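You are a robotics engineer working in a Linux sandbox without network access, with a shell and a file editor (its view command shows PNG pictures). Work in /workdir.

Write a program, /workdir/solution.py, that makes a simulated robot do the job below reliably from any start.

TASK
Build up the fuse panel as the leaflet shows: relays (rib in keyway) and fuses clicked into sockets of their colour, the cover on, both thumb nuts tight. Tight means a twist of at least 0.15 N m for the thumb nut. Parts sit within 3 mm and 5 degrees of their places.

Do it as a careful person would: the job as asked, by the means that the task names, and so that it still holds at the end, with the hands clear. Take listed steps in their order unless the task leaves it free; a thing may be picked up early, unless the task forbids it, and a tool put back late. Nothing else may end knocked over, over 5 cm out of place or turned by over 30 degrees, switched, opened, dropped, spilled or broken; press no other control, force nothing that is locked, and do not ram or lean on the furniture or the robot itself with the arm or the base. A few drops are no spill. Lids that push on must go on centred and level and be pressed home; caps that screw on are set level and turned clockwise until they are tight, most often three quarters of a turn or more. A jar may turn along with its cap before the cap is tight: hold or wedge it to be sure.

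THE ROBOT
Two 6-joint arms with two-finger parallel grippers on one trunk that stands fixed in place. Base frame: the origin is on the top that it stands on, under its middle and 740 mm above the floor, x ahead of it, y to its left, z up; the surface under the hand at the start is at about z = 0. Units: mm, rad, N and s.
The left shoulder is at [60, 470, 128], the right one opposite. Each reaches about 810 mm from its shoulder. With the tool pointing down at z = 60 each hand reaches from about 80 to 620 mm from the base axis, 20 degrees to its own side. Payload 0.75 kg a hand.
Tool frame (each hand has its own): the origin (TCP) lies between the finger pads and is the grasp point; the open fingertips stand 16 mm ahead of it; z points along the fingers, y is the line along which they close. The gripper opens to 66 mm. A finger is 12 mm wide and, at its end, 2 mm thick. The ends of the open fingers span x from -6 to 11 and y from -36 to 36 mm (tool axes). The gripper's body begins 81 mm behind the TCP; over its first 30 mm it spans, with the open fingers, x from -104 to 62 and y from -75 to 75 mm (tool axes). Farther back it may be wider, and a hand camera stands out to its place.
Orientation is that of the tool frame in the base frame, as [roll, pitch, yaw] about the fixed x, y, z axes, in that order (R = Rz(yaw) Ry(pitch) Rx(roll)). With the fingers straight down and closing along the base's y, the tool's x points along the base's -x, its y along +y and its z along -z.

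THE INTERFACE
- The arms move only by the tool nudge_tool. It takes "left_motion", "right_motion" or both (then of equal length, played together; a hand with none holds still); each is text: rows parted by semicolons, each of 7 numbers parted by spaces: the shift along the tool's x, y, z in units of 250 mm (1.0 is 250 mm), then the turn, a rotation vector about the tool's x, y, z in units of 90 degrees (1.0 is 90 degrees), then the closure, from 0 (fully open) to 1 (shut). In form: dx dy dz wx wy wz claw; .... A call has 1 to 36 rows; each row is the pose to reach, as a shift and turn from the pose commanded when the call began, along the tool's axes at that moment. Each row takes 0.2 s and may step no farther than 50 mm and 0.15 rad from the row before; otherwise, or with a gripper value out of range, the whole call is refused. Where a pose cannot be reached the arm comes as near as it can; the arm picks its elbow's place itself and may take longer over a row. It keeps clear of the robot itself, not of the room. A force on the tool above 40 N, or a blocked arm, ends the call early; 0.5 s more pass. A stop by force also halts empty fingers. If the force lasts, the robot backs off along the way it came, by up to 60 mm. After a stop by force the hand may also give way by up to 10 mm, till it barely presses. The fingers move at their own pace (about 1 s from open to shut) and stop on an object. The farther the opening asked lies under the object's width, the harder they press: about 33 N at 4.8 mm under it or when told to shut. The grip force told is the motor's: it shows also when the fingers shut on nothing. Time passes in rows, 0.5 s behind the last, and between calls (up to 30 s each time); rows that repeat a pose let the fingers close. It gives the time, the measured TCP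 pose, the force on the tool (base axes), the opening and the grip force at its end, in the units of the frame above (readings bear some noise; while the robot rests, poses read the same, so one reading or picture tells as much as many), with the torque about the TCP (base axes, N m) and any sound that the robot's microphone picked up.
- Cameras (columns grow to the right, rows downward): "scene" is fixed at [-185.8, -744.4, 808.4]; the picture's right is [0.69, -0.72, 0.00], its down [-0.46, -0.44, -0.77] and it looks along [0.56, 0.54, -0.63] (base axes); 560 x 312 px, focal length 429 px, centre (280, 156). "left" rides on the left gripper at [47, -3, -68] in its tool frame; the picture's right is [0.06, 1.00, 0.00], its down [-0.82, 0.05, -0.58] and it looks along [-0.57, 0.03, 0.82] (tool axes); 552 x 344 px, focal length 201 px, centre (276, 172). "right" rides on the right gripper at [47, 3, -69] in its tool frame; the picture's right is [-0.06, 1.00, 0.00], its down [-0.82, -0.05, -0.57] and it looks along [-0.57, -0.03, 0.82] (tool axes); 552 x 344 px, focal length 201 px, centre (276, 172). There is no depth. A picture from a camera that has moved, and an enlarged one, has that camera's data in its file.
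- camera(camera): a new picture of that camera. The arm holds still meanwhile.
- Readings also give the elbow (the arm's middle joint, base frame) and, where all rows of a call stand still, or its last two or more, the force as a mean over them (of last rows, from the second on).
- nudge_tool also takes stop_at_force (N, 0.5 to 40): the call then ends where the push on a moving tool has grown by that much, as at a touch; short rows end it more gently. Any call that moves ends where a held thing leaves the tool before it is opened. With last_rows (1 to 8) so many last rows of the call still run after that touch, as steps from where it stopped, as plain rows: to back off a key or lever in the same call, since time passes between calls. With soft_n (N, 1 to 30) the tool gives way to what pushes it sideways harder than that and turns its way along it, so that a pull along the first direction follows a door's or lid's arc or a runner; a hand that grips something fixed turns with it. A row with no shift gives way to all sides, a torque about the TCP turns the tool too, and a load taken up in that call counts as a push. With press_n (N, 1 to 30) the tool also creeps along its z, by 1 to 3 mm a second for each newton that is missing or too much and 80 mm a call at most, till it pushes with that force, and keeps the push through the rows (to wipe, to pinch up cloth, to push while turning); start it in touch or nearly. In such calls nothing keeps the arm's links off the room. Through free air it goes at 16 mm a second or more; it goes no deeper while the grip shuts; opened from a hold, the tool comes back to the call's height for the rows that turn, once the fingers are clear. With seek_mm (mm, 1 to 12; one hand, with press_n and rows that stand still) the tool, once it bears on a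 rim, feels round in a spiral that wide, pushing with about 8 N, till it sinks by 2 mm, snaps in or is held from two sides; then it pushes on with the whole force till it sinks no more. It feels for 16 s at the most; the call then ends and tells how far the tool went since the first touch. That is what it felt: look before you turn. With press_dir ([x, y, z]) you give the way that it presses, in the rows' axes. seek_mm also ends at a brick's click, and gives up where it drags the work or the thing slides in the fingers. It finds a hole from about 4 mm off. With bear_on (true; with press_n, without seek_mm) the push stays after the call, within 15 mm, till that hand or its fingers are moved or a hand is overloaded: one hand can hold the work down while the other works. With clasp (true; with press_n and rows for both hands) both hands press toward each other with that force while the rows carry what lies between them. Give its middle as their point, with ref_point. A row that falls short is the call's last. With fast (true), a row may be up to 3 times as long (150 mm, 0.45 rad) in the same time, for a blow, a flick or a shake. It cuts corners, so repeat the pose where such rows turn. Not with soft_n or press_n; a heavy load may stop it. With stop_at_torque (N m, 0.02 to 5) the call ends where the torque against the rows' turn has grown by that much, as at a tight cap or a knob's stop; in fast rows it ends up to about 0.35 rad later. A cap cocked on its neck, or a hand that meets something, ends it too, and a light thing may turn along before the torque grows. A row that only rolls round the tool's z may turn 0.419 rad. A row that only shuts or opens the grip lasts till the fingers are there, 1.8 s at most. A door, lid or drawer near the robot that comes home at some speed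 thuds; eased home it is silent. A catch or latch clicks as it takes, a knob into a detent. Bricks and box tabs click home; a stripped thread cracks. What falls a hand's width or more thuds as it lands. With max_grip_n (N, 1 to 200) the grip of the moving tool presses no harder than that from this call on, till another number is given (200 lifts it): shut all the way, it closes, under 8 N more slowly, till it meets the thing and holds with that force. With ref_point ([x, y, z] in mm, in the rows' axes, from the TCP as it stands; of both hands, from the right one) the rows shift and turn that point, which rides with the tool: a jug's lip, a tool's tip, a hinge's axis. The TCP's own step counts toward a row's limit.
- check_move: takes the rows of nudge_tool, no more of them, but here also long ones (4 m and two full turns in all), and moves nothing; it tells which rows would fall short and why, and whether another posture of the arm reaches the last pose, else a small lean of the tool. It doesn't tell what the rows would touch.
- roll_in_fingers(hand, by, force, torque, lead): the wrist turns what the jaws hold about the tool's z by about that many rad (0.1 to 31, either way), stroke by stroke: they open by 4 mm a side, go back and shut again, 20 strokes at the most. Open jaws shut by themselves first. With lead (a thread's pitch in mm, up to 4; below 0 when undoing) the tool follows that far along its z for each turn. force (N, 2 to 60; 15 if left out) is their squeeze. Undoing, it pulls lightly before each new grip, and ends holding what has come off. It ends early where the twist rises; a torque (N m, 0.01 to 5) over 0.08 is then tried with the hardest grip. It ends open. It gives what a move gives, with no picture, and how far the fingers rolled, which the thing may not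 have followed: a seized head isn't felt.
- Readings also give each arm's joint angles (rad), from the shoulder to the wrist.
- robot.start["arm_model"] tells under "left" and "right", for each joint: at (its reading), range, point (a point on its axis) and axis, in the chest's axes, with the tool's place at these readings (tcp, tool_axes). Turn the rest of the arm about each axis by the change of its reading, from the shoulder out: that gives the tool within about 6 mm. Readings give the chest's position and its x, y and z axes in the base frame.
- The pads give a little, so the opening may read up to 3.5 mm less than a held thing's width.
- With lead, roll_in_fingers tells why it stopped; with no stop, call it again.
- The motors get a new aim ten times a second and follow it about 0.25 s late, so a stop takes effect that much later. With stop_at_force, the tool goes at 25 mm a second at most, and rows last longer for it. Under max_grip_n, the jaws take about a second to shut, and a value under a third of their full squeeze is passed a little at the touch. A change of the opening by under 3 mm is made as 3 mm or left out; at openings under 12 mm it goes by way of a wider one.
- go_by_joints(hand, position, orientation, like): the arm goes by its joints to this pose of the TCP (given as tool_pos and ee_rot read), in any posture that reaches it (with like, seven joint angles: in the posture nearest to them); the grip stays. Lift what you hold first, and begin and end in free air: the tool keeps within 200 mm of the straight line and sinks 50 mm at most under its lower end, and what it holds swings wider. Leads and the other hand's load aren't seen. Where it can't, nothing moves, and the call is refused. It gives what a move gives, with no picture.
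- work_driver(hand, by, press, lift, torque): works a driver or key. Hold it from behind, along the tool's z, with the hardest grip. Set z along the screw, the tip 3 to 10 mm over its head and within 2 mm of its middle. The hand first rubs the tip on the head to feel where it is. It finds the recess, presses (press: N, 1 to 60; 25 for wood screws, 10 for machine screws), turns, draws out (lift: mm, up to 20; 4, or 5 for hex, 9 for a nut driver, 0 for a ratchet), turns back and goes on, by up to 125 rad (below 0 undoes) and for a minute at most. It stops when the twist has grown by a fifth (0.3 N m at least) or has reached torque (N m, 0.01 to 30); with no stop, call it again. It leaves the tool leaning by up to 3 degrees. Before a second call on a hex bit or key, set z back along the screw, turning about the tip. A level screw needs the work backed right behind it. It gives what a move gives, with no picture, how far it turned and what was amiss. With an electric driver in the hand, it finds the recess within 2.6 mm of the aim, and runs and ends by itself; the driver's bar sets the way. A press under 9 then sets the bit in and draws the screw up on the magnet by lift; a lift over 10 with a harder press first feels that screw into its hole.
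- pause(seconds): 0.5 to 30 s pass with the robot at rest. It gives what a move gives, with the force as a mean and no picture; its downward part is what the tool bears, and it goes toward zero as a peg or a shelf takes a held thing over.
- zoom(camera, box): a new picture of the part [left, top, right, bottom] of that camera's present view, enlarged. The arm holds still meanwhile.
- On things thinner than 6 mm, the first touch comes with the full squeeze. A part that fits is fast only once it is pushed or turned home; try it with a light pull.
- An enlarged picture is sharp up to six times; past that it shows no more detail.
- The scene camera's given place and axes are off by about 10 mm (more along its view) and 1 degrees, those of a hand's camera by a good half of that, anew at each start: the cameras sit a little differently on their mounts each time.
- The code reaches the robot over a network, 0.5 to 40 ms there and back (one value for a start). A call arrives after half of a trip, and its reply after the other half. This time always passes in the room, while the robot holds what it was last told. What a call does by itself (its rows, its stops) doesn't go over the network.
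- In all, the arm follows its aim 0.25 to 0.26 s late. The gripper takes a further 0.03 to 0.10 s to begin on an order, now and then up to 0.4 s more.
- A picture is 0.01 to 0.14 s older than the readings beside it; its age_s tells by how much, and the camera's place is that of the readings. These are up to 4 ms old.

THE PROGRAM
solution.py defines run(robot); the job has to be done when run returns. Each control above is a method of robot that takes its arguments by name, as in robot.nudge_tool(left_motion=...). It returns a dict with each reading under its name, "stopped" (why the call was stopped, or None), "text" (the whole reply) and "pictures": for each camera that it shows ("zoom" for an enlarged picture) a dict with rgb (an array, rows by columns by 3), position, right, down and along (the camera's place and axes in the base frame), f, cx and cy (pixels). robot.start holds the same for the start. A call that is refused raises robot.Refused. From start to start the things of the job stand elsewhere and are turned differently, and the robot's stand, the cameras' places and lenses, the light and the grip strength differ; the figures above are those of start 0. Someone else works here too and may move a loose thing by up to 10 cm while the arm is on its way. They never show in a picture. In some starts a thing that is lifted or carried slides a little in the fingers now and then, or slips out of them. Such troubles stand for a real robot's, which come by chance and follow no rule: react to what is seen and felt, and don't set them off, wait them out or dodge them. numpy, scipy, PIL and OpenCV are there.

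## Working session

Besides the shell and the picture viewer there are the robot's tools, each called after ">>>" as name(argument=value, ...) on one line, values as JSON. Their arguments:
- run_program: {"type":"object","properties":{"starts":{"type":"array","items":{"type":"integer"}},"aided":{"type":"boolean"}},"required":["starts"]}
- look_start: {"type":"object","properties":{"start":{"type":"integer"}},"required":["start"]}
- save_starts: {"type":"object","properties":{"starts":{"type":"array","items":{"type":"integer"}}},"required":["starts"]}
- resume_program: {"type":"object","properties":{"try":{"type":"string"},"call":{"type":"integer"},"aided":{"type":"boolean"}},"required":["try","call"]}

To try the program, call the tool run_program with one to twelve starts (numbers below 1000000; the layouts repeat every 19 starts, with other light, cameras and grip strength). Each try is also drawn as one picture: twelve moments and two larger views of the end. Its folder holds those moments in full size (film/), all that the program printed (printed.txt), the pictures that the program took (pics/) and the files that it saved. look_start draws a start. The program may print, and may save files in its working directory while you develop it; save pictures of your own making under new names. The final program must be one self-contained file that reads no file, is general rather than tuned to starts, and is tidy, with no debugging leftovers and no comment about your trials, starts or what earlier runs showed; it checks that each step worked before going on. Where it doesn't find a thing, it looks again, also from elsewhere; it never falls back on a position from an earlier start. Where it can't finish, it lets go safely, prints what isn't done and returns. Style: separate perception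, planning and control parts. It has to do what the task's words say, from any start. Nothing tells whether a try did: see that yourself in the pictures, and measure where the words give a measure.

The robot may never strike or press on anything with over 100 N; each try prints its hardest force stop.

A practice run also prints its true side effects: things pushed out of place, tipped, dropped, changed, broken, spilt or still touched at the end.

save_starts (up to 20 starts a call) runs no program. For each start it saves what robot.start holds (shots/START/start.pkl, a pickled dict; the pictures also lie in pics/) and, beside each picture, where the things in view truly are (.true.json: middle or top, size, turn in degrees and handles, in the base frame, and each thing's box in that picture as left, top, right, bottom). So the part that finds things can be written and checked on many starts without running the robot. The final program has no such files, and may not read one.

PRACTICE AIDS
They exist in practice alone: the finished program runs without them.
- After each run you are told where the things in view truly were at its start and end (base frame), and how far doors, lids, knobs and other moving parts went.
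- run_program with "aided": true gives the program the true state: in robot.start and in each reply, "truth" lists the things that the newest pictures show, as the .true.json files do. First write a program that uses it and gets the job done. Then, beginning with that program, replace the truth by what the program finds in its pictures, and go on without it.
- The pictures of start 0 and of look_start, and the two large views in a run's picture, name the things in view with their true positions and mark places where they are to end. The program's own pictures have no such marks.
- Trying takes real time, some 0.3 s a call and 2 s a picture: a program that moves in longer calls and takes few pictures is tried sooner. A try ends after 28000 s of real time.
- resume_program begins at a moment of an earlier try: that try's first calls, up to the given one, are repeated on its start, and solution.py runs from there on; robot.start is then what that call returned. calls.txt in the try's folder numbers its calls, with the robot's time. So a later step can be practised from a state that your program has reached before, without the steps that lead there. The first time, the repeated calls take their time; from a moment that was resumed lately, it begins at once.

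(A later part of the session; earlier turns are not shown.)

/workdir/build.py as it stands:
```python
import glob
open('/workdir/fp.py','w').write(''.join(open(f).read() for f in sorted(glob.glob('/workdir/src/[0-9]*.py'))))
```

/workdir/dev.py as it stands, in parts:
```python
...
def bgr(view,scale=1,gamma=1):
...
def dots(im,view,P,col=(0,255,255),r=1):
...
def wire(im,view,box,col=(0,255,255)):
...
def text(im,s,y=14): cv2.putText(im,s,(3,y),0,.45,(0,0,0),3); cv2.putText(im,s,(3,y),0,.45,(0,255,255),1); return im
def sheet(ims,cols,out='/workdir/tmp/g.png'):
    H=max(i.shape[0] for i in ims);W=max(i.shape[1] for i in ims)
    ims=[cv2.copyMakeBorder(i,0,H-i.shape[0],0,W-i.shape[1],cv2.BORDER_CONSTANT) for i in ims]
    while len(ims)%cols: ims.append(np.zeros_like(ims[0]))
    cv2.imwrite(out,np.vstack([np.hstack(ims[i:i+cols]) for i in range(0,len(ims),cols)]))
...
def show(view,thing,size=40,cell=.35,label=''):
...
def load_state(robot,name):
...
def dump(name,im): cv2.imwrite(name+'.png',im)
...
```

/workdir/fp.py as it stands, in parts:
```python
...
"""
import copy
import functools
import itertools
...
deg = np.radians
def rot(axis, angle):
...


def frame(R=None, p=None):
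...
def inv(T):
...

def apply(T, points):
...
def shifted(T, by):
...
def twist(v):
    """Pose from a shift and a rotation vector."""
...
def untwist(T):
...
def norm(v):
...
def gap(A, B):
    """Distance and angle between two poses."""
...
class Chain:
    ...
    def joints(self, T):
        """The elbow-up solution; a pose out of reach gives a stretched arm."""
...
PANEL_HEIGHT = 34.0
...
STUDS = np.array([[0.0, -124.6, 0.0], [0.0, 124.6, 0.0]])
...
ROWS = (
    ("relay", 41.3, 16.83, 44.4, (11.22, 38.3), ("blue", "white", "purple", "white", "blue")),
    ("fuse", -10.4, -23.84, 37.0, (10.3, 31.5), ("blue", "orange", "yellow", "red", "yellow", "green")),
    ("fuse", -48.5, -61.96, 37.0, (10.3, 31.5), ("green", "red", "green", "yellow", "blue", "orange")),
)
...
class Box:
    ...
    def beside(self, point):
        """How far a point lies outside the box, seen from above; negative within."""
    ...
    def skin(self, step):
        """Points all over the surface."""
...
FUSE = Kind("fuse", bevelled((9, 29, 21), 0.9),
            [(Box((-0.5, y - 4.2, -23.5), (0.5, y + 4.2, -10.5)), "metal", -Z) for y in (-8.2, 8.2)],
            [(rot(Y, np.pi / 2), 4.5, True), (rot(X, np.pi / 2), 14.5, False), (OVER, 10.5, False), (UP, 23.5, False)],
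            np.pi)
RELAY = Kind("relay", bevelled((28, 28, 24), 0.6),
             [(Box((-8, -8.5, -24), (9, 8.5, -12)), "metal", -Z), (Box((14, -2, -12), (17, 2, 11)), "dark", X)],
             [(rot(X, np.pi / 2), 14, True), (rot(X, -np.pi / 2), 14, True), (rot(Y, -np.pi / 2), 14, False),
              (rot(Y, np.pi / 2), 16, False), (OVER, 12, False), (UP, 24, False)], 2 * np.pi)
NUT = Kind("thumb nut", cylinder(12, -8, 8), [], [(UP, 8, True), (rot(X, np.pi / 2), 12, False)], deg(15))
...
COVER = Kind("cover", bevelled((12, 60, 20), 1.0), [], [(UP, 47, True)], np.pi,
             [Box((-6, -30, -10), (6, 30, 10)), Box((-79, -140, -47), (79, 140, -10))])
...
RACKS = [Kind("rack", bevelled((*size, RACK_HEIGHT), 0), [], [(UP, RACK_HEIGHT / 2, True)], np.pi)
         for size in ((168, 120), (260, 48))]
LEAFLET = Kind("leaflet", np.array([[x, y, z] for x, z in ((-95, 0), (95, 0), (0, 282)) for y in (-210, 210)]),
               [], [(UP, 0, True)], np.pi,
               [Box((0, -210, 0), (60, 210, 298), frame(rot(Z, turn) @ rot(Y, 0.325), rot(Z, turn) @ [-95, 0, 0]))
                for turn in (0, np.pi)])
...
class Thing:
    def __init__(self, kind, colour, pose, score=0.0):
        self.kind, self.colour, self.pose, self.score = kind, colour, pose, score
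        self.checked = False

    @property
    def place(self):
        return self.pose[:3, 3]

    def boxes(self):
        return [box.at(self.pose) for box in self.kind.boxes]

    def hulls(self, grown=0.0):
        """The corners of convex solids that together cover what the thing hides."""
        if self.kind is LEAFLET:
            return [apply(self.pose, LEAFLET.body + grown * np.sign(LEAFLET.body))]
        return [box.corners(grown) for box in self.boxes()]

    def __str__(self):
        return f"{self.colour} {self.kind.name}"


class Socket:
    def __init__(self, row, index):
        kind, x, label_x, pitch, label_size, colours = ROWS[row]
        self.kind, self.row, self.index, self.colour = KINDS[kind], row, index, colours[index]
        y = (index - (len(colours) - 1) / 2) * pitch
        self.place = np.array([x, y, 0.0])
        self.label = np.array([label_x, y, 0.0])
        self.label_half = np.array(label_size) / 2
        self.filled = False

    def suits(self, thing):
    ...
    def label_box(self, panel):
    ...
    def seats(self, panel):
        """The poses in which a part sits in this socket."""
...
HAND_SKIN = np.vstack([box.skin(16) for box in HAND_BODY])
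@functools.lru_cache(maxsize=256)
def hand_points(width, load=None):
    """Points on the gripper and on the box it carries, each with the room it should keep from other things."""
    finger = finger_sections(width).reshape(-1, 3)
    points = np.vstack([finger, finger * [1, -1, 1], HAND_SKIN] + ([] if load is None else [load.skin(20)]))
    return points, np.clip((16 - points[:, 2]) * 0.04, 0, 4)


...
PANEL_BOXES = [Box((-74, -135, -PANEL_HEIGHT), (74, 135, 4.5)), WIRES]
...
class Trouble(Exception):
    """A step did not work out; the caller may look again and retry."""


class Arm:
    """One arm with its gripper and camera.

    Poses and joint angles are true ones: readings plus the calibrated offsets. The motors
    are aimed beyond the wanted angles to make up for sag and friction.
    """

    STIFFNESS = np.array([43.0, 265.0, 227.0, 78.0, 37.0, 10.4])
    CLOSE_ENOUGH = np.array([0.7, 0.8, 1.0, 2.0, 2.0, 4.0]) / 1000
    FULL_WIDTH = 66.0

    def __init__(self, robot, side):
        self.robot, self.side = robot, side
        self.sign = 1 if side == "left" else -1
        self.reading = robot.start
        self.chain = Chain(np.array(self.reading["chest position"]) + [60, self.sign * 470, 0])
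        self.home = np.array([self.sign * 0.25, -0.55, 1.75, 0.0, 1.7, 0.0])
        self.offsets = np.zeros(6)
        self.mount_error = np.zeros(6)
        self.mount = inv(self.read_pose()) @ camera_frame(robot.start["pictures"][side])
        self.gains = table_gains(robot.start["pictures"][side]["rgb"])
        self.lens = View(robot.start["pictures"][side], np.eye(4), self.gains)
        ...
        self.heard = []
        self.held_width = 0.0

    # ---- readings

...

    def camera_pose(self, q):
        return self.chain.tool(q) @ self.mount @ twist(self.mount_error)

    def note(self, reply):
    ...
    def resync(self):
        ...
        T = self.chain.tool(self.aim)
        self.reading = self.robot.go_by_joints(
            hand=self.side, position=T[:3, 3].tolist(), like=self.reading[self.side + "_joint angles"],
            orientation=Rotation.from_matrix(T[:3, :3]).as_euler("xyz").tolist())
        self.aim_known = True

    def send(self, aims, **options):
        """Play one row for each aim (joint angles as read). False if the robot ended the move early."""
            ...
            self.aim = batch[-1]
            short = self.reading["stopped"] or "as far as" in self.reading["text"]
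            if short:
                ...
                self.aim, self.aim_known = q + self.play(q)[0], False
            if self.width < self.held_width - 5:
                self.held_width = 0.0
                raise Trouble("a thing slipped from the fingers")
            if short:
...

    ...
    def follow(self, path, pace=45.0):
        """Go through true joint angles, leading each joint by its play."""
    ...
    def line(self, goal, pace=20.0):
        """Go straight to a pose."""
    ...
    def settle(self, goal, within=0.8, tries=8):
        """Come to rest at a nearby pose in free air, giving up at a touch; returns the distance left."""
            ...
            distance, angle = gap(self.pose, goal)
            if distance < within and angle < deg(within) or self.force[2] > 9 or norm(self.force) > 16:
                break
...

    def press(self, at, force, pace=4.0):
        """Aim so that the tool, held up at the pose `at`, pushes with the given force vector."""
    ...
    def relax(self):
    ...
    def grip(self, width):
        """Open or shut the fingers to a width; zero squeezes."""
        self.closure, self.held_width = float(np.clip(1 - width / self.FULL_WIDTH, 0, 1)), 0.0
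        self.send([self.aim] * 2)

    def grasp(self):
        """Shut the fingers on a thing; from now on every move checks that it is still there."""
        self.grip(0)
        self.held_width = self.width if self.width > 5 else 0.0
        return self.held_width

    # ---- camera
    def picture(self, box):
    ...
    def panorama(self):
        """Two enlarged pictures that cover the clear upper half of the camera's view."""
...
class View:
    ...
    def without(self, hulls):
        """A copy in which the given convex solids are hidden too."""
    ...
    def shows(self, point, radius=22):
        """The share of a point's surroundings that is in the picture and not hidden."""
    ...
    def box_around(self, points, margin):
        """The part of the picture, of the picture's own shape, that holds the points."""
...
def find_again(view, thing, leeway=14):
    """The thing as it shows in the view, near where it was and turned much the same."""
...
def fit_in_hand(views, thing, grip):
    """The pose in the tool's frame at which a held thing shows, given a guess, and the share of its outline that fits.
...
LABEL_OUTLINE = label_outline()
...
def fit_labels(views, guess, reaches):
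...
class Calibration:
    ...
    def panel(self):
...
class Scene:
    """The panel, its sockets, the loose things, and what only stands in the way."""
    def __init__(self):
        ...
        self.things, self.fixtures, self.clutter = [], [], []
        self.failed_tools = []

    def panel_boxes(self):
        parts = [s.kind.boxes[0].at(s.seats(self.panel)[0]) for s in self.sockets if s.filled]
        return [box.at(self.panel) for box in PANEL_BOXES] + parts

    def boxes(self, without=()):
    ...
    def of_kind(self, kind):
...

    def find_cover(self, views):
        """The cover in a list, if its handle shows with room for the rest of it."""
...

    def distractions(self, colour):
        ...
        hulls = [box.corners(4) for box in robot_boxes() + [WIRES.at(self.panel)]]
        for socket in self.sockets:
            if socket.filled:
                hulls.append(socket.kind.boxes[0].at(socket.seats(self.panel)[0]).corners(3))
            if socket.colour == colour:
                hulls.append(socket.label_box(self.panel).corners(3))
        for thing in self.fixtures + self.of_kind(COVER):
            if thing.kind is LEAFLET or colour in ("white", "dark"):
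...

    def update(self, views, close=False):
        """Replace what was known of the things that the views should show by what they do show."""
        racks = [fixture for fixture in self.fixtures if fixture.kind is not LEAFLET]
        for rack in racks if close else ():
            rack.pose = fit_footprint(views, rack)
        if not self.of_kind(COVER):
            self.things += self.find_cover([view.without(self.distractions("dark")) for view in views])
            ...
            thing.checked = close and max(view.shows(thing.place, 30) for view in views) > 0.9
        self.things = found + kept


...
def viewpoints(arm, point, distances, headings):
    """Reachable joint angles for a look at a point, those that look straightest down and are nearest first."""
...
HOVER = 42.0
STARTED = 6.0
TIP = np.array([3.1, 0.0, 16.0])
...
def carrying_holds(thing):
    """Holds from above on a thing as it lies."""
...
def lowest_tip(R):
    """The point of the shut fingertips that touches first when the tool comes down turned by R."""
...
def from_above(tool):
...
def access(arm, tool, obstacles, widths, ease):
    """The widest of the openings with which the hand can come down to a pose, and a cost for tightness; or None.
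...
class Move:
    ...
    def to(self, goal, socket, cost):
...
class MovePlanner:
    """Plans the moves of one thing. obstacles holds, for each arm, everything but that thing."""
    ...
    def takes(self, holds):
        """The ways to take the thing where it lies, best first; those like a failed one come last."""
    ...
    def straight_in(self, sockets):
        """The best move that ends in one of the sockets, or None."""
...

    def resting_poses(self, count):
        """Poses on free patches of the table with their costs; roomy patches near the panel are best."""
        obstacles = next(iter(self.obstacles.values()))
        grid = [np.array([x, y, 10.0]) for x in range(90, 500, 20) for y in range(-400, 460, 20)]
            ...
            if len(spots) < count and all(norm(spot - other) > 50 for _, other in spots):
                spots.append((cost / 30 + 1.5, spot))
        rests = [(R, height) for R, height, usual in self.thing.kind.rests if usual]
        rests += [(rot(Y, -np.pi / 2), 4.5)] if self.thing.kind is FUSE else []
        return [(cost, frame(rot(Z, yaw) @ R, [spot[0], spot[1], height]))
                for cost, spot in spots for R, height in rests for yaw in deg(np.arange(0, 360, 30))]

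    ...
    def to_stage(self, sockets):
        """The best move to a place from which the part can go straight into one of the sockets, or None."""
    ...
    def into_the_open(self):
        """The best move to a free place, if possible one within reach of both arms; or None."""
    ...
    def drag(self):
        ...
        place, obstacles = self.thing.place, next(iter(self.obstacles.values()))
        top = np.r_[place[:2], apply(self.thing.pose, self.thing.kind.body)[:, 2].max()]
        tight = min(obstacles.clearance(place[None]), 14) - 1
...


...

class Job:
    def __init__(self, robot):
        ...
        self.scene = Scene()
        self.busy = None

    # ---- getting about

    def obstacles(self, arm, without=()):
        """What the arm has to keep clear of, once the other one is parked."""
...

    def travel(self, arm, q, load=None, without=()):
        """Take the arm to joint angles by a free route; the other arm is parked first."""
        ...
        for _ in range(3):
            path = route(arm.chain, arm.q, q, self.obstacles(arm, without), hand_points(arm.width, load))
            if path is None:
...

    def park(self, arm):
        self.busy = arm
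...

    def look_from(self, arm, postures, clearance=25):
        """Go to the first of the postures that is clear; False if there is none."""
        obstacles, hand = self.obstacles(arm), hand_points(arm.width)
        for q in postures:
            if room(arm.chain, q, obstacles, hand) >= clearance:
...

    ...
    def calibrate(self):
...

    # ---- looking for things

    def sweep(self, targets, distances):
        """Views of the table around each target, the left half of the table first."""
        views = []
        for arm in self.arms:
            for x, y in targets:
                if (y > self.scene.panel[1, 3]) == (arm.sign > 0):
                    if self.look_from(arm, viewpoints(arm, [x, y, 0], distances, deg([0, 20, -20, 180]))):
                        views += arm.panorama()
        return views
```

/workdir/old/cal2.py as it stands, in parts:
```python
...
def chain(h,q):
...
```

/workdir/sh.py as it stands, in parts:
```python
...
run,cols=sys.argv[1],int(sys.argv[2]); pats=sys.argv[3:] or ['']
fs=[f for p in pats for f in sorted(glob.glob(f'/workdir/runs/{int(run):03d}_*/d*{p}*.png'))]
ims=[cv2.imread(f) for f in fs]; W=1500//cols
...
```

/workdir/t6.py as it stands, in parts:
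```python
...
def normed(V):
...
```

```bash
cd /workdir; python3 - <<'E'
import re
def sub(path,a,b,cnt=1):
    s=open(path).read(); assert s.count(a)>=1,(path,a); open(path,'w').write(s.replace(a,b,cnt))
# shapes: load = tuple of boxes
sub('src/2_shapes.py','''def hand_points(width, load=None):
    """Points on the gripper and on the box it carries, each with the room it should keep from other things."""''','''def hand_points(width, load=()):
    """Points on the gripper and on the boxes it carries, each with the room it should keep from other things."""''')
sub('src/2_shapes.py','''[finger, finger * [1, -1, 1], HAND_SKIN] + ([] if load is None else [load.skin(20)]))''','''[finger, finger * [1, -1, 1], HAND_SKIN] + [box.skin(20) for box in load])''')
sub('src/1_geometry.py','import copy\n','import collections\nimport copy\n')
# control
sub('src/3_control.py','''        self.held_width = 0.0

    # ---- readings''','''        self.load, self.held_width = None, 0.0

    # ---- readings''')
sub('src/3_control.py','''    are aimed beyond the wanted angles to make up for sag and friction.
''','''    are aimed beyond the wanted angles to make up for sag and friction. load is the thing
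    in the fingers, with its pose in the tool's frame.
''')
sub('src/3_control.py','''    def camera_pose(self, q):''','''    @property
    def hand(self):
        return hand_points(self.width, tuple(self.load.boxes()) if self.load else ())

    def camera_pose(self, q):''')
sub('src/3_control.py','''        self.reading = self.robot.go_by_joints(
            hand=self.side, position=T[:3, 3].tolist(), like=self.reading[self.side + "_joint angles"],
            orientation=Rotation.from_matrix(T[:3, :3]).as_euler("xyz").tolist())''','''        self.note(self.robot.go_by_joints(
            hand=self.side, position=T[:3, 3].tolist(), like=self.reading[self.side + "_joint angles"],
            orientation=Rotation.from_matrix(T[:3, :3]).as_euler("xyz").tolist()))''')
sub('src/3_control.py','''            if self.width < self.held_width - 5:
                self.held_width = 0.0
                raise Trouble("a thing slipped from the fingers")''','''            if self.load and self.width < 4:
                lost, self.load = self.load, None
                raise Trouble(f"the {lost} slipped from the fingers", self.pose[:3, 3])''')
sub('src/3_control.py','''    """A step did not work out; the caller may look again and retry."""
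''','''    """A step did not work out. place is where things may have changed, if anywhere."""

    def __init__(self, what, place=None):
        super().__init__(what)
        self.place = place
''')
sub('src/3_control.py','''        self.closure, self.held_width = float(np.clip(1 - width / self.FULL_WIDTH, 0, 1)), 0.0
        self.send([self.aim] * 2)

    def grasp(self):
        """Shut the fingers on a thing; from now on every move checks that it is still there."""
        self.grip(0)
        self.held_width = self.width if self.width > 5 else 0.0
        return self.held_width
''','''        self.closure, self.load = float(np.clip(1 - width / self.FULL_WIDTH, 0, 1)), None
        self.send([self.aim] * 2)

    def rise(self, height):
        """Go straight up, as far as the joints allow."""
        steps = [self.chain.joints(shifted(self.pose, h * Z)) for h in np.linspace(0, height, int(height / 12) + 2)]
        self.follow([np.clip(q, self.chain.LOW - 0.1, self.chain.HIGH + 0.1) for q in steps[1:]], 20.0)
''')
sub('src/3_control.py','self.load, self.held_width = None, 0.0','self.load = None')
# scene
sub('src/5_scene.py','''    def find_cover(self, views):''','''    def on_panel(self, thing):
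        return thing.place[2] > PANEL_HEIGHT and self.panel_boxes()[0].beside(thing.place) < 4

    def missing(self, things):
        """How many of each sort of thing the rest of the job needs beyond the given ones."""
        needed = [(socket.colour, socket.kind) for socket in self.sockets if not socket.filled]
        needed += [("dark", COVER)] * (not self.covered) + [("dark", NUT)] * (len(STUDS) - len(self.nuts_on))
        return collections.Counter(needed) - collections.Counter((thing.colour, thing.kind) for thing in things)

    def find_cover(self, views):''')
sub('src/5_scene.py','''        self.failed_tools = []
''','''        self.covered, self.nuts_on = False, []
        self.failed_tools = []
''')
sub('src/5_scene.py','''        self.things = found + kept
''','''        self.things = [thing for thing in found + kept if not self.on_panel(thing)]
        for thing in sorted(filter(self.on_panel, found + kept), key=lambda thing: -thing.score):
            if self.missing(self.things)[thing.colour, thing.kind]:
                self.things.append(thing)
''')
sub('src/5_scene.py','''        """Replace what was known of the things that the views should show by what they do show."""''','''        """Replace what was known of the things that the views should show by what they do show.

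        Glare on the panel can look like a part, so a thing found there counts only if its like is missing.
        """''')
sub('src/5_scene.py','''        if not self.of_kind(COVER):''','''        if not self.covered and not self.of_kind(COVER):''')
s=open('src/8_job.py').read()
s=s.replace('''    def travel(self, arm, q, load=None, without=()):''','''    def travel(self, arm, q):''')
s=s.replace('''self.obstacles(arm, without), hand_points(arm.width, load))''','''self.obstacles(arm), arm.hand)''')
s=s.replace('''        obstacles, hand = self.obstacles(arm), hand_points(arm.width)
''','''        obstacles, hand = self.obstacles(arm), arm.hand
''')
s=s[:s.index('    # ---- looking for things')]
s=s.replace('''        self.busy = None

    # ---- getting about''','''        self.busy = None
        self.turns = itertools.count()

    # ---- getting about''')
s=s.replace('''    def park(self, arm):''','''    def hover(self, arm, tool):
        self.travel(arm, arm.chain.joints(shifted(tool, HOVER * Z)))

    def park(self, arm):''')
s=s.replace('self.turns = itertools.count()','self.troubles = 0')
s+='''    # ---- looking for things

    def survey(self):
        """Look the whole table over; the places looked at differ a little after each trouble."""
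        views, stray = [], np.random.default_rng(self.troubles).uniform(-50, 50, 2) * (self.scene.table is not None)
        for arm in self.arms:
            for x, y in SURVEY_TARGETS + stray:
                if (y > self.scene.panel[1, 3]) == (arm.sign > 0):
                    if self.look_from(arm, viewpoints(arm, [x, y, 0], (380, 320, 260), deg([0, 20, -20, 180]))):
                        views += arm.panorama()
        self.scene.survey(views)

    def look_at(self, point, distances, headings):
        """Bring a camera over a point, if possible that of the nearer arm; returns the arm."""
        for arm in sorted(self.arms, key=lambda arm: norm(arm.chain.shoulder - point) - 120 * (arm is self.busy)):
            if self.look_from(arm, viewpoints(arm, point, distances, headings)):
                if arm.width < 20:
                    arm.grip(45)
                return arm
        raise Trouble("there is no place to look from")

    def inspect(self, point):
        """Take a close look at the things near a point, and look around if one of them has gone."""
        scene, point = self.scene, np.r_[point[:2], 10.0]
        missing = scene.missing(scene.things).total()
        arm = self.look_at(point, (190, 230, 160, 280), deg(np.arange(0, 360, 60) + 23 * self.troubles))
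        scene.update([arm.view(point, 75)], close=True)
        for thing in scene.things:
            thing.checked |= norm(thing.place[:2] - point[:2]) < 25
        if scene.missing(scene.things).total() > missing:
            self.look_around(point)

    def look_around(self, point):
        """Look for missing things in the wider surroundings of a point."""
        for heading in deg([0, 180, 90]):
            arm = self.look_at(np.r_[point[:2], 0], (350, 300, 260), heading + deg([0, 25, -25, 50, -50]))
            self.scene.update(arm.panorama())
            if not self.scene.missing(self.scene.things):
                return

    # ---- handling loose things

    def planner(self, thing, *gone):
        return MovePlanner(thing, {arm: self.obstacles(arm, (thing, *gone)) for arm in self.arms}, self.scene)

    def approach(self, arm, thing, tool, opening):
        """Hover over a tool pose (in the thing's frame) and measure the thing anew; returns the pose to go to."""
        self.hover(arm, thing.pose @ tool)
        arm.grip(opening)
        again = find_again(arm.view(thing.place, thing.kind.radius + 20), thing)
        distance, angle = gap(again.pose, thing.pose)
        if again.score < 0.5 or distance > 13 or angle > deg(15):
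            self.scene.failed_tools.append(thing.pose @ tool)
            raise Trouble(f"the {thing} does not lie as expected", thing.place)
        thing.pose = again.pose
        return thing.pose @ tool

    def take(self, move):
        thing, arm = move.thing, move.arm
        tool = self.approach(arm, thing, move.hold.tool, move.opening)
        above = shifted(tool, (thing.top - apply(tool, TIP)[2] + 6) * Z)
        arm.line(above)
        arm.settle(above, 1.2, 3)
        arm.line(tool, 10)
        if arm.settle(tool) < 3.0:
            arm.grip(0)
        if not -3.5 < arm.width - move.hold.width < 1.5:
            self.scene.failed_tools.append(tool)
            arm.grip(move.opening)
            raise Trouble(f"the fingers missed the {thing}", thing.place)
        self.scene.things.remove(thing)
        arm.load = Thing(thing.kind, thing.colour, inv(move.hold.tool))
        arm.line(shifted(tool, HOVER * Z))

    def lay(self, arm, pose):
        """Lay the load down at a pose."""
        load, tool = arm.load, pose @ inv(arm.load.pose)
        self.hover(arm, tool)
        arm.line(shifted(tool, 7 * Z))
        arm.settle(shifted(tool, 6 * Z), 1.5, 3)
        if not arm.touching:
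            arm.line(shifted(tool, 0.8 * Z), 8)
        arm.grip(arm.width + 12)
        load.pose, load.checked = pose, True
        self.scene.things.append(load)
        arm.line(shifted(tool, HOVER * Z))

    def put_away(self, arm):
        """Lay the load down on any free patch of the table, much as it is held."""
        pose = free_place(arm, self.obstacles(arm), self.scene)
        self.lay(arm, pose)
        self.scene.things[-1].checked = False

    # ---- fitting parts

    def line_up(self, arm, seat):
        """Measure, over a seat, how the part sits in the fingers; returns the seat as this camera sees it."""
        part, scene = arm.load, self.scene
        corners = apply(inv(arm.mount @ twist(arm.mount_error)) @ part.pose, part.kind.body)
        box, views = arm.lens.box_around(corners, 14), []
        for by in (HOVER * Z - 18 * X, 26 * Z):
            arm.line(shifted(seat, by) @ inv(part.pose))
            views.append(arm.picture(box))
        grip, share = fit_in_hand(views, part, part.pose)
        if share < 0.5:
            raise Trouble(f"the {part} does not show in the fingers")
        part.pose = grip
        view = arm.view(seat[:3, 3], 75)
        hidden = [box.at(view.tool) for box in part.boxes()] + scene.part_boxes()
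        fit = fit_labels([view.without([box.corners(1.5) for box in hidden])], scene.panel, (4, 2, 1, 0.6))
        seen = fit.pose @ inv(scene.panel) @ seat
        return seen if fit.matched > 40 and all(np.less(gap(seen, seat), (6, deg(3)))) else seat

    def push_in(self, arm, seat):
        """Push the held part into its socket till it is well started; False if it does not go in."""
        grip = arm.load.pose
        at = lambda height: shifted(seat, height * Z) @ inv(grip)
        height = lambda: (inv(seat) @ arm.pose @ grip)[2, 3]
        arm.line(at(20))
        arm.settle(at(19), 0.5)
        arm.line(at(9), 5)
        for force in (10, 16, 22):
            if height() < STARTED or force > 10 and height() > 11.5:
                break
            arm.press(at(height()), -force * Z)
        started = height() < 9
        arm.relax()
        return started

    def press_home(self, arm, top):
        """Press on a part's top with the shut fingertips till it clicks."""
        R = arm.pose[:3, :3]
        tip = lowest_tip(R)
        at = lambda height: frame(R, top + height * Z - R @ tip)
        height = lambda: (apply(arm.pose, tip) - top)[2]
        arm.line(shifted(arm.pose, 22 * Z))
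        arm.grip(0)
        arm.line(at(13))
        arm.settle(at(12), 1.0, 3)
        arm.line(at(3), 8)
        for force in (20, 28, 33, 37):
            if "snap" not in arm.heard:
                arm.press(at(height()), -force * Z)
        arm.relax()
        arm.line(at(35))

    def insert(self, move):
        arm, socket, part = move.arm, move.socket, move.arm.load
        self.hover(arm, shifted(move.goal, -18 * X) @ inv(part.pose))
        arm.heard.clear()
        for _ in range(3):
            seat = self.line_up(arm, move.goal)
            if self.push_in(arm, seat):
                break
            arm.rise(20)
        else:
            raise Trouble(f"the {part} does not go into its socket")
        arm.grip(move.hold.width + 4)
        socket.filled = True
        if "snap" not in arm.heard:
            self.press_home(arm, apply(seat, part.kind.size[2] / 2 * Z))
        else:
            arm.rise(HOVER)
        socket.clicked = "snap" in arm.heard

    def effort(self, part, sockets):
        planner = self.planner(part)
        move = planner.straight_in([socket for socket in sockets if socket.suits(part)])
        if move:
            return move.cost - part.checked
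        return 20 + min([take.cost for take in planner.takes(carrying_holds(part))], default=20) - part.checked

    def advance(self, sockets):
        """Bring the handiest part one step nearer to one of the sockets."""
        parts = [thing for thing in self.scene.things if any(socket.suits(thing) for socket in sockets)]
        if not parts:
            self.troubles += 5
            return self.survey()
        part = min(parts, key=lambda part: self.effort(part, sockets))
        if not part.checked:
            return self.inspect(part.place)
        planner, sockets = self.planner(part), [socket for socket in sockets if socket.suits(part)]
        move = planner.straight_in(sockets) or planner.to_stage(sockets) or planner.into_the_open()
        if move is None:
            return self.free(part)
        self.take(move)
        if move.socket:
            self.insert(move)
        else:
            self.lay(move.arm, move.goal)

    def free(self, part):
        raise SystemExit(f"stuck {part} {part.place}")

    def attempt(self, step, *arguments):
        """Carry out a step. After a trouble, get the hand clear and look where things may have changed."""
        try:
            step(*arguments)
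        except Trouble as trouble:
            print(trouble)
            self.troubles += 1
            if self.busy:
                self.busy.rise(HOVER)
                if self.busy.load:
                    self.put_away(self.busy)
            if trouble.place is not None:
                self.inspect(trouble.place)
                if self.scene.missing(self.scene.things):
                    self.look_around(trouble.place)

    def fill_rows(self):
        for row in range(len(ROWS)):
            while sockets := [socket for socket in self.scene.sockets if socket.row == row and not socket.filled]:
                if self.troubles > 30:
                    return
                self.attempt(self.advance, sockets)
'''
s=s.replace('''class Job:''','''SURVEY_TARGETS = np.array([(110, 20), (330, 60), (550, 130), (590, 400), (340, 480), (330, 270), (120, 250),
                           (110, -200), (330, -200), (520, -170), (560, -480), (330, -480)])


class Job:''')
open('src/8_job.py','w').write(s)
sub('src/5_scene.py','''    def panel_boxes(self):
        parts = [s.kind.boxes[0].at(s.seats(self.panel)[0]) for s in self.sockets if s.filled]
        return [box.at(self.panel) for box in PANEL_BOXES] + parts
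''','''    def part_boxes(self):
        return [socket.kind.boxes[0].at(socket.seats(self.panel)[0]) for socket in self.sockets if socket.filled]

    def panel_boxes(self):
        return [box.at(self.panel) for box in PANEL_BOXES] + self.part_boxes()
''')
sub('src/5_scene.py','''        for socket in self.sockets:
            if socket.filled:
                hulls.append(socket.kind.boxes[0].at(socket.seats(self.panel)[0]).corners(3))
            if socket.colour == colour:
                hulls.append(socket.label_box(self.panel).corners(3))
''','''        labels = [socket.label_box(self.panel) for socket in self.sockets if socket.colour == colour]
        hulls += [box.corners(3) for box in self.part_boxes() + labels]
''')
sub('src/2_shapes.py','''    def boxes(self):
        return [box.at(self.pose) for box in self.kind.boxes]
''','''    @property
    def top(self):
        return apply(self.pose, self.kind.body)[:, 2].max()

    def boxes(self):
        return [box.at(self.pose) for box in self.kind.boxes]
''')
sub('src/2_shapes.py','''        self.filled = False
''','''        self.filled = self.clicked = False
''')
sub('src/7_moves.py','''np.r_[place[:2], apply(self.thing.pose, self.thing.kind.body)[:, 2].max()]''','''np.r_[place[:2], self.thing.top]''')
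sub('src/3_control.py','''    @property
    def hand(self):''','''    @property
    def touching(self):
        return self.force[2] > 9 or norm(self.force) > 16

    @property
    def hand(self):''')
sub('src/3_control.py','or self.force[2] > 9 or norm(self.force) > 16:','or self.touching:')
open('src/7_moves.py','a').write('''

def free_place(arm, obstacles, scene):
    """A pose on a free patch of the table at which the arm can let go of its load."""
    load = arm.load
    held = (arm.pose @ load.pose)[:3, :3]
    rests = [(rot(Z, turn) @ R @ rot(Z, spin), height) for R, height, _ in load.kind.rests
             for turn in deg(np.arange(0, 360, 30)) for spin in (0, np.pi) if spin == 0 or load.kind is FUSE]
    rests.sort(key=lambda rest: rest[1] / 10 + gap(frame(rest[0]), frame(held))[1] / 3)
    planner = MovePlanner(Thing(load.kind, load.colour, arm.pose @ load.pose), {arm: obstacles}, scene)
    for R, height in rests:
        for _, spot in planner.free_spots(16):
            pose = frame(R, [spot[0], spot[1], height])
            tool = pose @ inv(load.pose)
            if from_above(shifted(tool, Z)) and access(arm, shifted(tool, 2 * Z), obstacles, [arm.width + 12], 0.1):
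                return pose
    raise Trouble(f"there is no place for the {load}")
''')
sub('src/7_moves.py','''    def resting_poses(self, count):
        """Poses on free patches of the table with their costs; roomy patches near the panel are best."""
''','''    @functools.cache
    def free_spots(self, count):
        """Free patches of the table with their costs; roomy patches near the panel are best."""
''')
sub('src/7_moves.py','''                spots.append((cost / 30 + 1.5, spot))
        rests =''','''                spots.append((cost / 30 + 1.5, spot))
        return spots

    def resting_poses(self, count):
        rests =''')
sub('src/7_moves.py','for cost, spot in spots for R, height in rests','for cost, spot in self.free_spots(count) for R, height in rests')
E
cat > h.py <<'E'
"""Dev harness: logging, overlays, checkpoints."""
import fp
from dev import *
ALL=[FUSE,RELAY,NUT,COVER,LEAFLET,*RACKS]
class P(pickle.Pickler):
    def persistent_id(s,o):
        if isinstance(o,Kind): return ALL.index(o)
        if isinstance(o,Spy): return 'robot'
def load(path,robot=None):
    class U(pickle.Unpickler):
        def persistent_load(s,i): return robot if i=='robot' else ALL[i]
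    job,n=U(open(path,'rb')).load()
    fresh=Scene()
    for k,v in vars(fresh).items():
        if not hasattr(job.scene,k): setattr(job.scene,k,v)
    return job,n
def save(job,path,n): P(open(path,'wb')).dump((job,n))
class Spy:
    def __init__(s,r): s.r=r; s.start=r.start; s.n=0; s.t=0; s.wall=0; s.truth=[]; s.pics=0; s.last={}
    def __getattr__(s,n):
        f=getattr(s.r,n)
        def g(**k):
            t=time.time(); o=f(**k); s.wall+=time.time()-t; s.n+=1; s.t=o.get('time_s',s.t); s.last=o
            if n in('zoom','camera'): s.truth=o.get('truth') or []; s.pics+=1
            if o.get('heard'): log('   heard',o['heard'],n)
            if o.get('stopped'): log('   STOP',n,str(o['stopped'])[:150])
            elif 'as far as' in o.get('text',''): log('   SHORT',n)
            return o
        return g
R=[None]; T0=time.time(); N=[0]; LOG=[None]
def log(*a):
    if LOG[0] is None: LOG[0]=open('log.txt','w',buffering=1)
    print(f'{R[0].n if R[0] else 0}',*a,file=LOG[0])
def snap(view,things,tag,panel=None):
    im=bgr(view)
    for t in things:
        for b in t.boxes(): wire(im,view,b)
    if panel is not None: dots(im,view,apply(panel,LABEL_OUTLINE[0]),r=.7)
    n=R[0].n if R[0] else 0
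    cv2.imwrite(f'd{n:04d}_{tag.split()[0]}.jpg',text(im,f'{n} {tag}'))
def rel(T): v=untwist(T); return f'{v[:3].round(1)} {np.degrees(v[3:]).round(1)}'
def wrap(owner,name):
    def deco(g):
        f=getattr(owner,name); setattr(owner,name,lambda *a,**k: g(f,*a,**k)); return g
    return deco
def keep(name,obj):
    with open(name+'.pkl','wb') as f: P(f).dump(obj)
def small(v):
    v=copy.copy(v); v.rgb=v.rgb.astype(np.float16); v.clear=v.clear.astype(np.uint8); v.arm=None; return v
def unkeep(path):
    class U(pickle.Unpickler):
        def persistent_load(s,i): return None if i=='robot' else ALL[i]
    def fix(o):
        if isinstance(o,View): o.rgb=o.rgb.astype(np.float32); o.clear=o.clear.astype(np.float32)
        elif isinstance(o,(list,tuple)): [fix(x) for x in o]
        return o
    return fix(U(open(path,'rb')).load())
def install():
    import hooks; hooks.install()
def run(robot):
    robot=R[0]=Spy(robot); cfg=json.load(open('/workdir/tmp/cfg.json')); install()
    s=int(os.getcwd().split('start')[-1]); state=cfg.get('state','').replace('%',str(s))
    try:
        if robot.start.get('time_s',0)>1:
            job,robot.n=load('/workdir/'+state,robot)
            t=max(a.reading['time_s'] for a in job.arms)
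            if abs(t-robot.start['time_s'])>8: print('STATE MISMATCH',t,robot.start['time_s'])
        else:
            job=Job(robot); job.calibrate(); job.survey()
        exec(cfg['do'],dict(globals(),job=job,robot=robot))
    except SystemExit as e: print('EXIT',e)
    finally:
        print(f'calls {robot.n} sim {robot.t:.0f} wall {time.time()-T0:.0f} in calls {robot.wall:.0f} pics {robot.pics}')
E
cat > hooks.py <<'E'
from h import *
def install():
    @wrap(Job,'attempt')
    def _(f,job,step,*a):
        save(job,f'state{R[0].n:04d}.pkl',R[0].n); log(f'== {step.__name__} sim {R[0].t:.0f} wall {time.time()-T0:.0f}')
        return f(job,step,*a)
    @wrap(Trouble,'__init__')
    def _(f,s,*a): log('  TROUBLE',*a); return f(s,*a)
    @wrap(Scene,'update')
    def _(f,sc,views,close=False):
        t=time.time(); keep(f'upd{R[0].n:04d}',([small(v) for v in views],sc,close)) if len(views)<3 else 0
        f(sc,views,close)
        if len(views)<3:
            for v in views: snap(v,sc.things+sc.fixtures,'update')
        seen=[t for t in sc.things if max(v.shows(t.place) for v in views)>.5]
        log(f'  update {time.time()-t:.1f}s',[f'{t.colour[:2]}{t.kind.name[0]} {t.score:.2f} {t.place.round().astype(int)}' for t in seen],'missing',[f'{c} {k.name}' for c,k in sc.missing(sc.things)])
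    @wrap(fp,'find_again')
    def _(f,view,thing,*a):
        r=f(view,thing,*a); snap(view,[r],f'hover {r.score:.2f}'); log(f'  hover {r.score:.2f}',rel(inv(thing.pose)@r.pose)); keep(f'hov{R[0].n:04d}',(small(view),thing)); return r
    @wrap(fp,'fit_in_hand')
    def _(f,views,thing,grip):
        g,s=f(views,thing,grip); snap(views[-1],[Thing(thing.kind,'',views[-1].tool@g)],f'hand {s:.2f}'); log(f'  hand {s:.2f}',rel(inv(grip)@g))
        keep(f'hand{R[0].n:04d}',([small(v) for v in views],thing,grip)); return g,s
    @wrap(fp,'fit_labels')
    def _(f,views,guess,reaches):
        r=f(views,guess,reaches)
        if len(reaches)==4: snap(views[0],[],f'sight {r.matched}',r.pose); log(f'  labels {r.matched} {r.share:.2f}',rel(inv(guess)@r.pose))
        return r
    @wrap(Job,'take')
    def _(f,job,m):
        T=m.thing.pose@m.hold.tool
        log(f' take {m.thing} {m.thing.place.round()} {m.arm.side} cost {m.cost:.1f} open {m.opening:.0f} tilt {np.degrees(np.arccos(-T[2,2])):.0f} ->',m.socket or (m.goal[:3,3].round() if m.goal is not None else None))
        f(job,m); log('  width',m.arm.width)
    @wrap(Arm,'settle')
    def _(f,arm,goal,*a):
        n=R[0].n; r=f(arm,goal,*a); log(f'   settle x{R[0].n-n} {(arm.pose[:3,3]-goal[:3,3]).round(1)} F {arm.force}'); return r
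    @wrap(Arm,'press')
    def _(f,arm,at,force,*a):
        r=f(arm,at,force,*a); log(f'   press {norm(force):.0f} z {at[2,3]:.1f} moved {(arm.pose[:3,3]-at[:3,3]).round(1)} F {arm.force} w {arm.width}'); return r
    @wrap(Job,'push_in')
    def _(f,job,arm,seat):
        r=f(job,arm,seat); log('  pushed',r,rel(inv(seat)@arm.pose@arm.load.pose),'z0',(seat@inv(arm.load.pose))[2,3].round(1)); return r
    @wrap(Job,'insert')
    def _(f,job,m):
        f(job,m); log('  INSERTED',m.socket,'clicked' if m.socket.clicked else 'NOCLICK')
        if not m.socket.clicked: print('NOCLICK',m.socket)
E
cat > conv.py <<'E'
from h import *
from t6 import normed
for s in sys.argv[1:]:
    old,kw=load_state(None,'s'+s); sc=Scene(); sc.panel=old.scene.panel; sc.survey(normed(kw['views']))
    old.scene=sc; old.troubles=0; spy=Spy.__new__(Spy); old.robot=spy
    for a in old.arms: a.load=None; a.robot=spy
    save(old,f'tmp/go{s}.pkl',kw['calls']); print(s,kw['run'],kw['calls'],len(sc.things),sc.missing(sc.things),[(str(t),round(t.score,2)) for t in sc.things if t.score<.6])
E
cat > cfg.py <<'E'
import json,sys
json.dump({'state':sys.argv[1],'do':sys.argv[2]},open('/workdir/tmp/cfg.json','w'))
E
cat > solution.py <<'E'
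import sys; sys.path.insert(0,'/workdir')
from h import run
E
sed -i 's/d\*{p}\*.png/d*{p}*.jpg/' sh.py
export OMP_NUM_THREADS=1 OPENBLAS_NUM_THREADS=1; python3 build.py; (python3 conv.py 0 1 2 3 4 & python3 conv.py 5 6 7 8 9; wait)
```

```text
5 019_start5 131 20 Counter() []
6 019_start6 135 20 Counter() [('white relay', 0.55)]
7 019_start7 126 20 Counter() [('purple relay', 0.52), ('dark thumb nut', 0.59), ('dark cover', 0.46)]
8 019_start8 125 21 Counter() [('white relay', 0.45)]
9 019_start9 128 20 Counter() [('yellow fuse', 0.54), ('dark thumb nut', 0.55)]
0 018_start0 131 20 Counter() []
1 019_start1 128 20 Counter() []
2 019_start2 129 20 Counter() []
3 019_start3 128 20 Counter() [('purple relay', 0.55)]
4 019_start4 129 21 Counter() [('white relay', 0.45)]
```

```bash
cd /workdir; python3 - <<'E'
def sub(path,a,b,cnt=1):
    s=open(path).read(); assert s.count(a)>=1,(path,a); open(path,'w').write(s.replace(a,b,cnt))
sub('src/5_scene.py','''        self.things = [thing for thing in found + kept if not self.on_panel(thing)]
        for thing in sorted(filter(self.on_panel, found + kept), key=lambda thing: -thing.score):
            if self.missing(self.things)[thing.colour, thing.kind]:
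                self.things.append(thing)
''','''        self.things = []
        for thing in sorted(found + kept, key=lambda thing: self.on_panel(thing) / 4 - thing.score):
            if self.missing(self.things)[thing.colour, thing.kind] or thing.score > 0.6 and not self.on_panel(thing):
                self.things.append(thing)
''')
sub('src/5_scene.py','''Glare on the panel can look like a part, so a thing found there counts only if its like is missing.''','''Glare can look like a part, so a faint find, or one on the panel, counts only if its like is missing.''')
E
cat > ed.py <<'E'
import glob
def sub(n,a,b,cnt=1):
    path=glob.glob(f'/workdir/src/{n}_*.py')[0] if isinstance(n,int) else n
    s=open(path).read(); assert s.count(a)>=1,(path,a); open(path,'w').write(s.replace(a,b,cnt))
E
python3 build.py; python3 cfg.py 'tmp/go%.pkl' '
while (S:=[s for s in job.scene.sockets if s.row==0 and not s.filled]) and job.troubles<4: job.attempt(job.advance,S)'
```

```text
(no output)
```

>>> resume_program(try="018_start0", call=131)

```text
start 0: the program ran to its end; ended at 690 s after 368 calls; force stops 0; side effects: none; picture: runs/020_start0/film.png
truly, at the start (base frame, mm): panel cover middle [345.0, -480.0, 29.0], turned 135.0 degrees; blue relay middle [440.0, 61.0, 14.0], turned -157.0 degrees; white relay middle [333.0, 409.0, 14.0], turned -95.0 degrees; purple relay middle [432.0, 435.0, 14.0], turned 84.0 degrees; white relay middle [546.0, 190.0, 14.0], turned -4.0 degrees; blue relay middle [569.0, 351.0, 14.0], turned 121.0 degrees; yellow blade fuse middle [421.0, 130.0, 5.0], turned 63.0 degrees; red blade fuse middle [489.0, 251.0, 5.0], turned -48.0 degrees; yellow blade fuse middle [168.0, -71.0, 5.0], turned -118.0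 degrees; orange blade fuse middle [402.0, -1.0, 5.0], turned -36.0 degrees; blue blade fuse middle [124.0, 177.0, 5.0], turned 108.0 degrees; orange blade fuse middle [407.0, -103.0, 5.0], turned -48.0 degrees; blue blade fuse middle [268.0, 113.0, 9.0], turned -178.0 degrees; yellow blade fuse middle [162.0, 84.0, 5.0], turned 104.0 degrees; green blade fuse middle [162.0, 301.0, 5.0], turned 10.0 degrees; red blade fuse middle [108.0, -37.0, 5.0], turned 121.0 degrees
truly, at the end (base frame, mm): panel cover middle [345.0, -480.0, 29.0], turned 135.0 degrees; blue relay middle [315.0, -139.0, 41.0], turned -90.0 degrees; white relay middle [314.0, -95.0, 42.0], turned -90.0 degrees; purple relay middle [314.0, -51.0, 44.0], turned -90.0 degrees; white relay middle [314.0, -6.0, 45.0], turned -90.0 degrees; blue relay middle [314.0, 38.0, 45.0], turned -90.0 degrees; green blade fuse middle [462.0, -21.0, 5.0], turned -45.0 degrees; yellow blade fuse middle [421.0, 130.0, 5.0], turned 63.0 degrees; red blade fuse middle [489.0, 251.0, 5.0], turned -48.0 degrees; yellow blade fuse middle [168.0, -71.0, 5.0], turned -118.0 degrees; orange blade fuse middle [402.0, -1.0, 5.0], turned -36.0 degrees; blue blade fuse middle [124.0, 177.0, 5.0], turned 108.0 degrees; orange blade fuse middle [407.0, -103.0, 5.0], turned -48.0 degrees; blue blade fuse middle [268.0, 113.0, 9.0], turned -178.0 degrees; yellow blade fuse middle [162.0, 84.0, 5.0], turned 104.0 degrees; green blade fuse middle [162.0, 301.0, 5.0], turned 10.0 degrees
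NOCLICK purple relay in row 1, place 3
NOCLICK blue relay in row 1, place 5
the blue relay does not lie as expected
the white relay does not lie as expected
NOCLICK white relay in row 1, place 4
calls 499 sim 690 wall 584 in calls 455 pics 38
```

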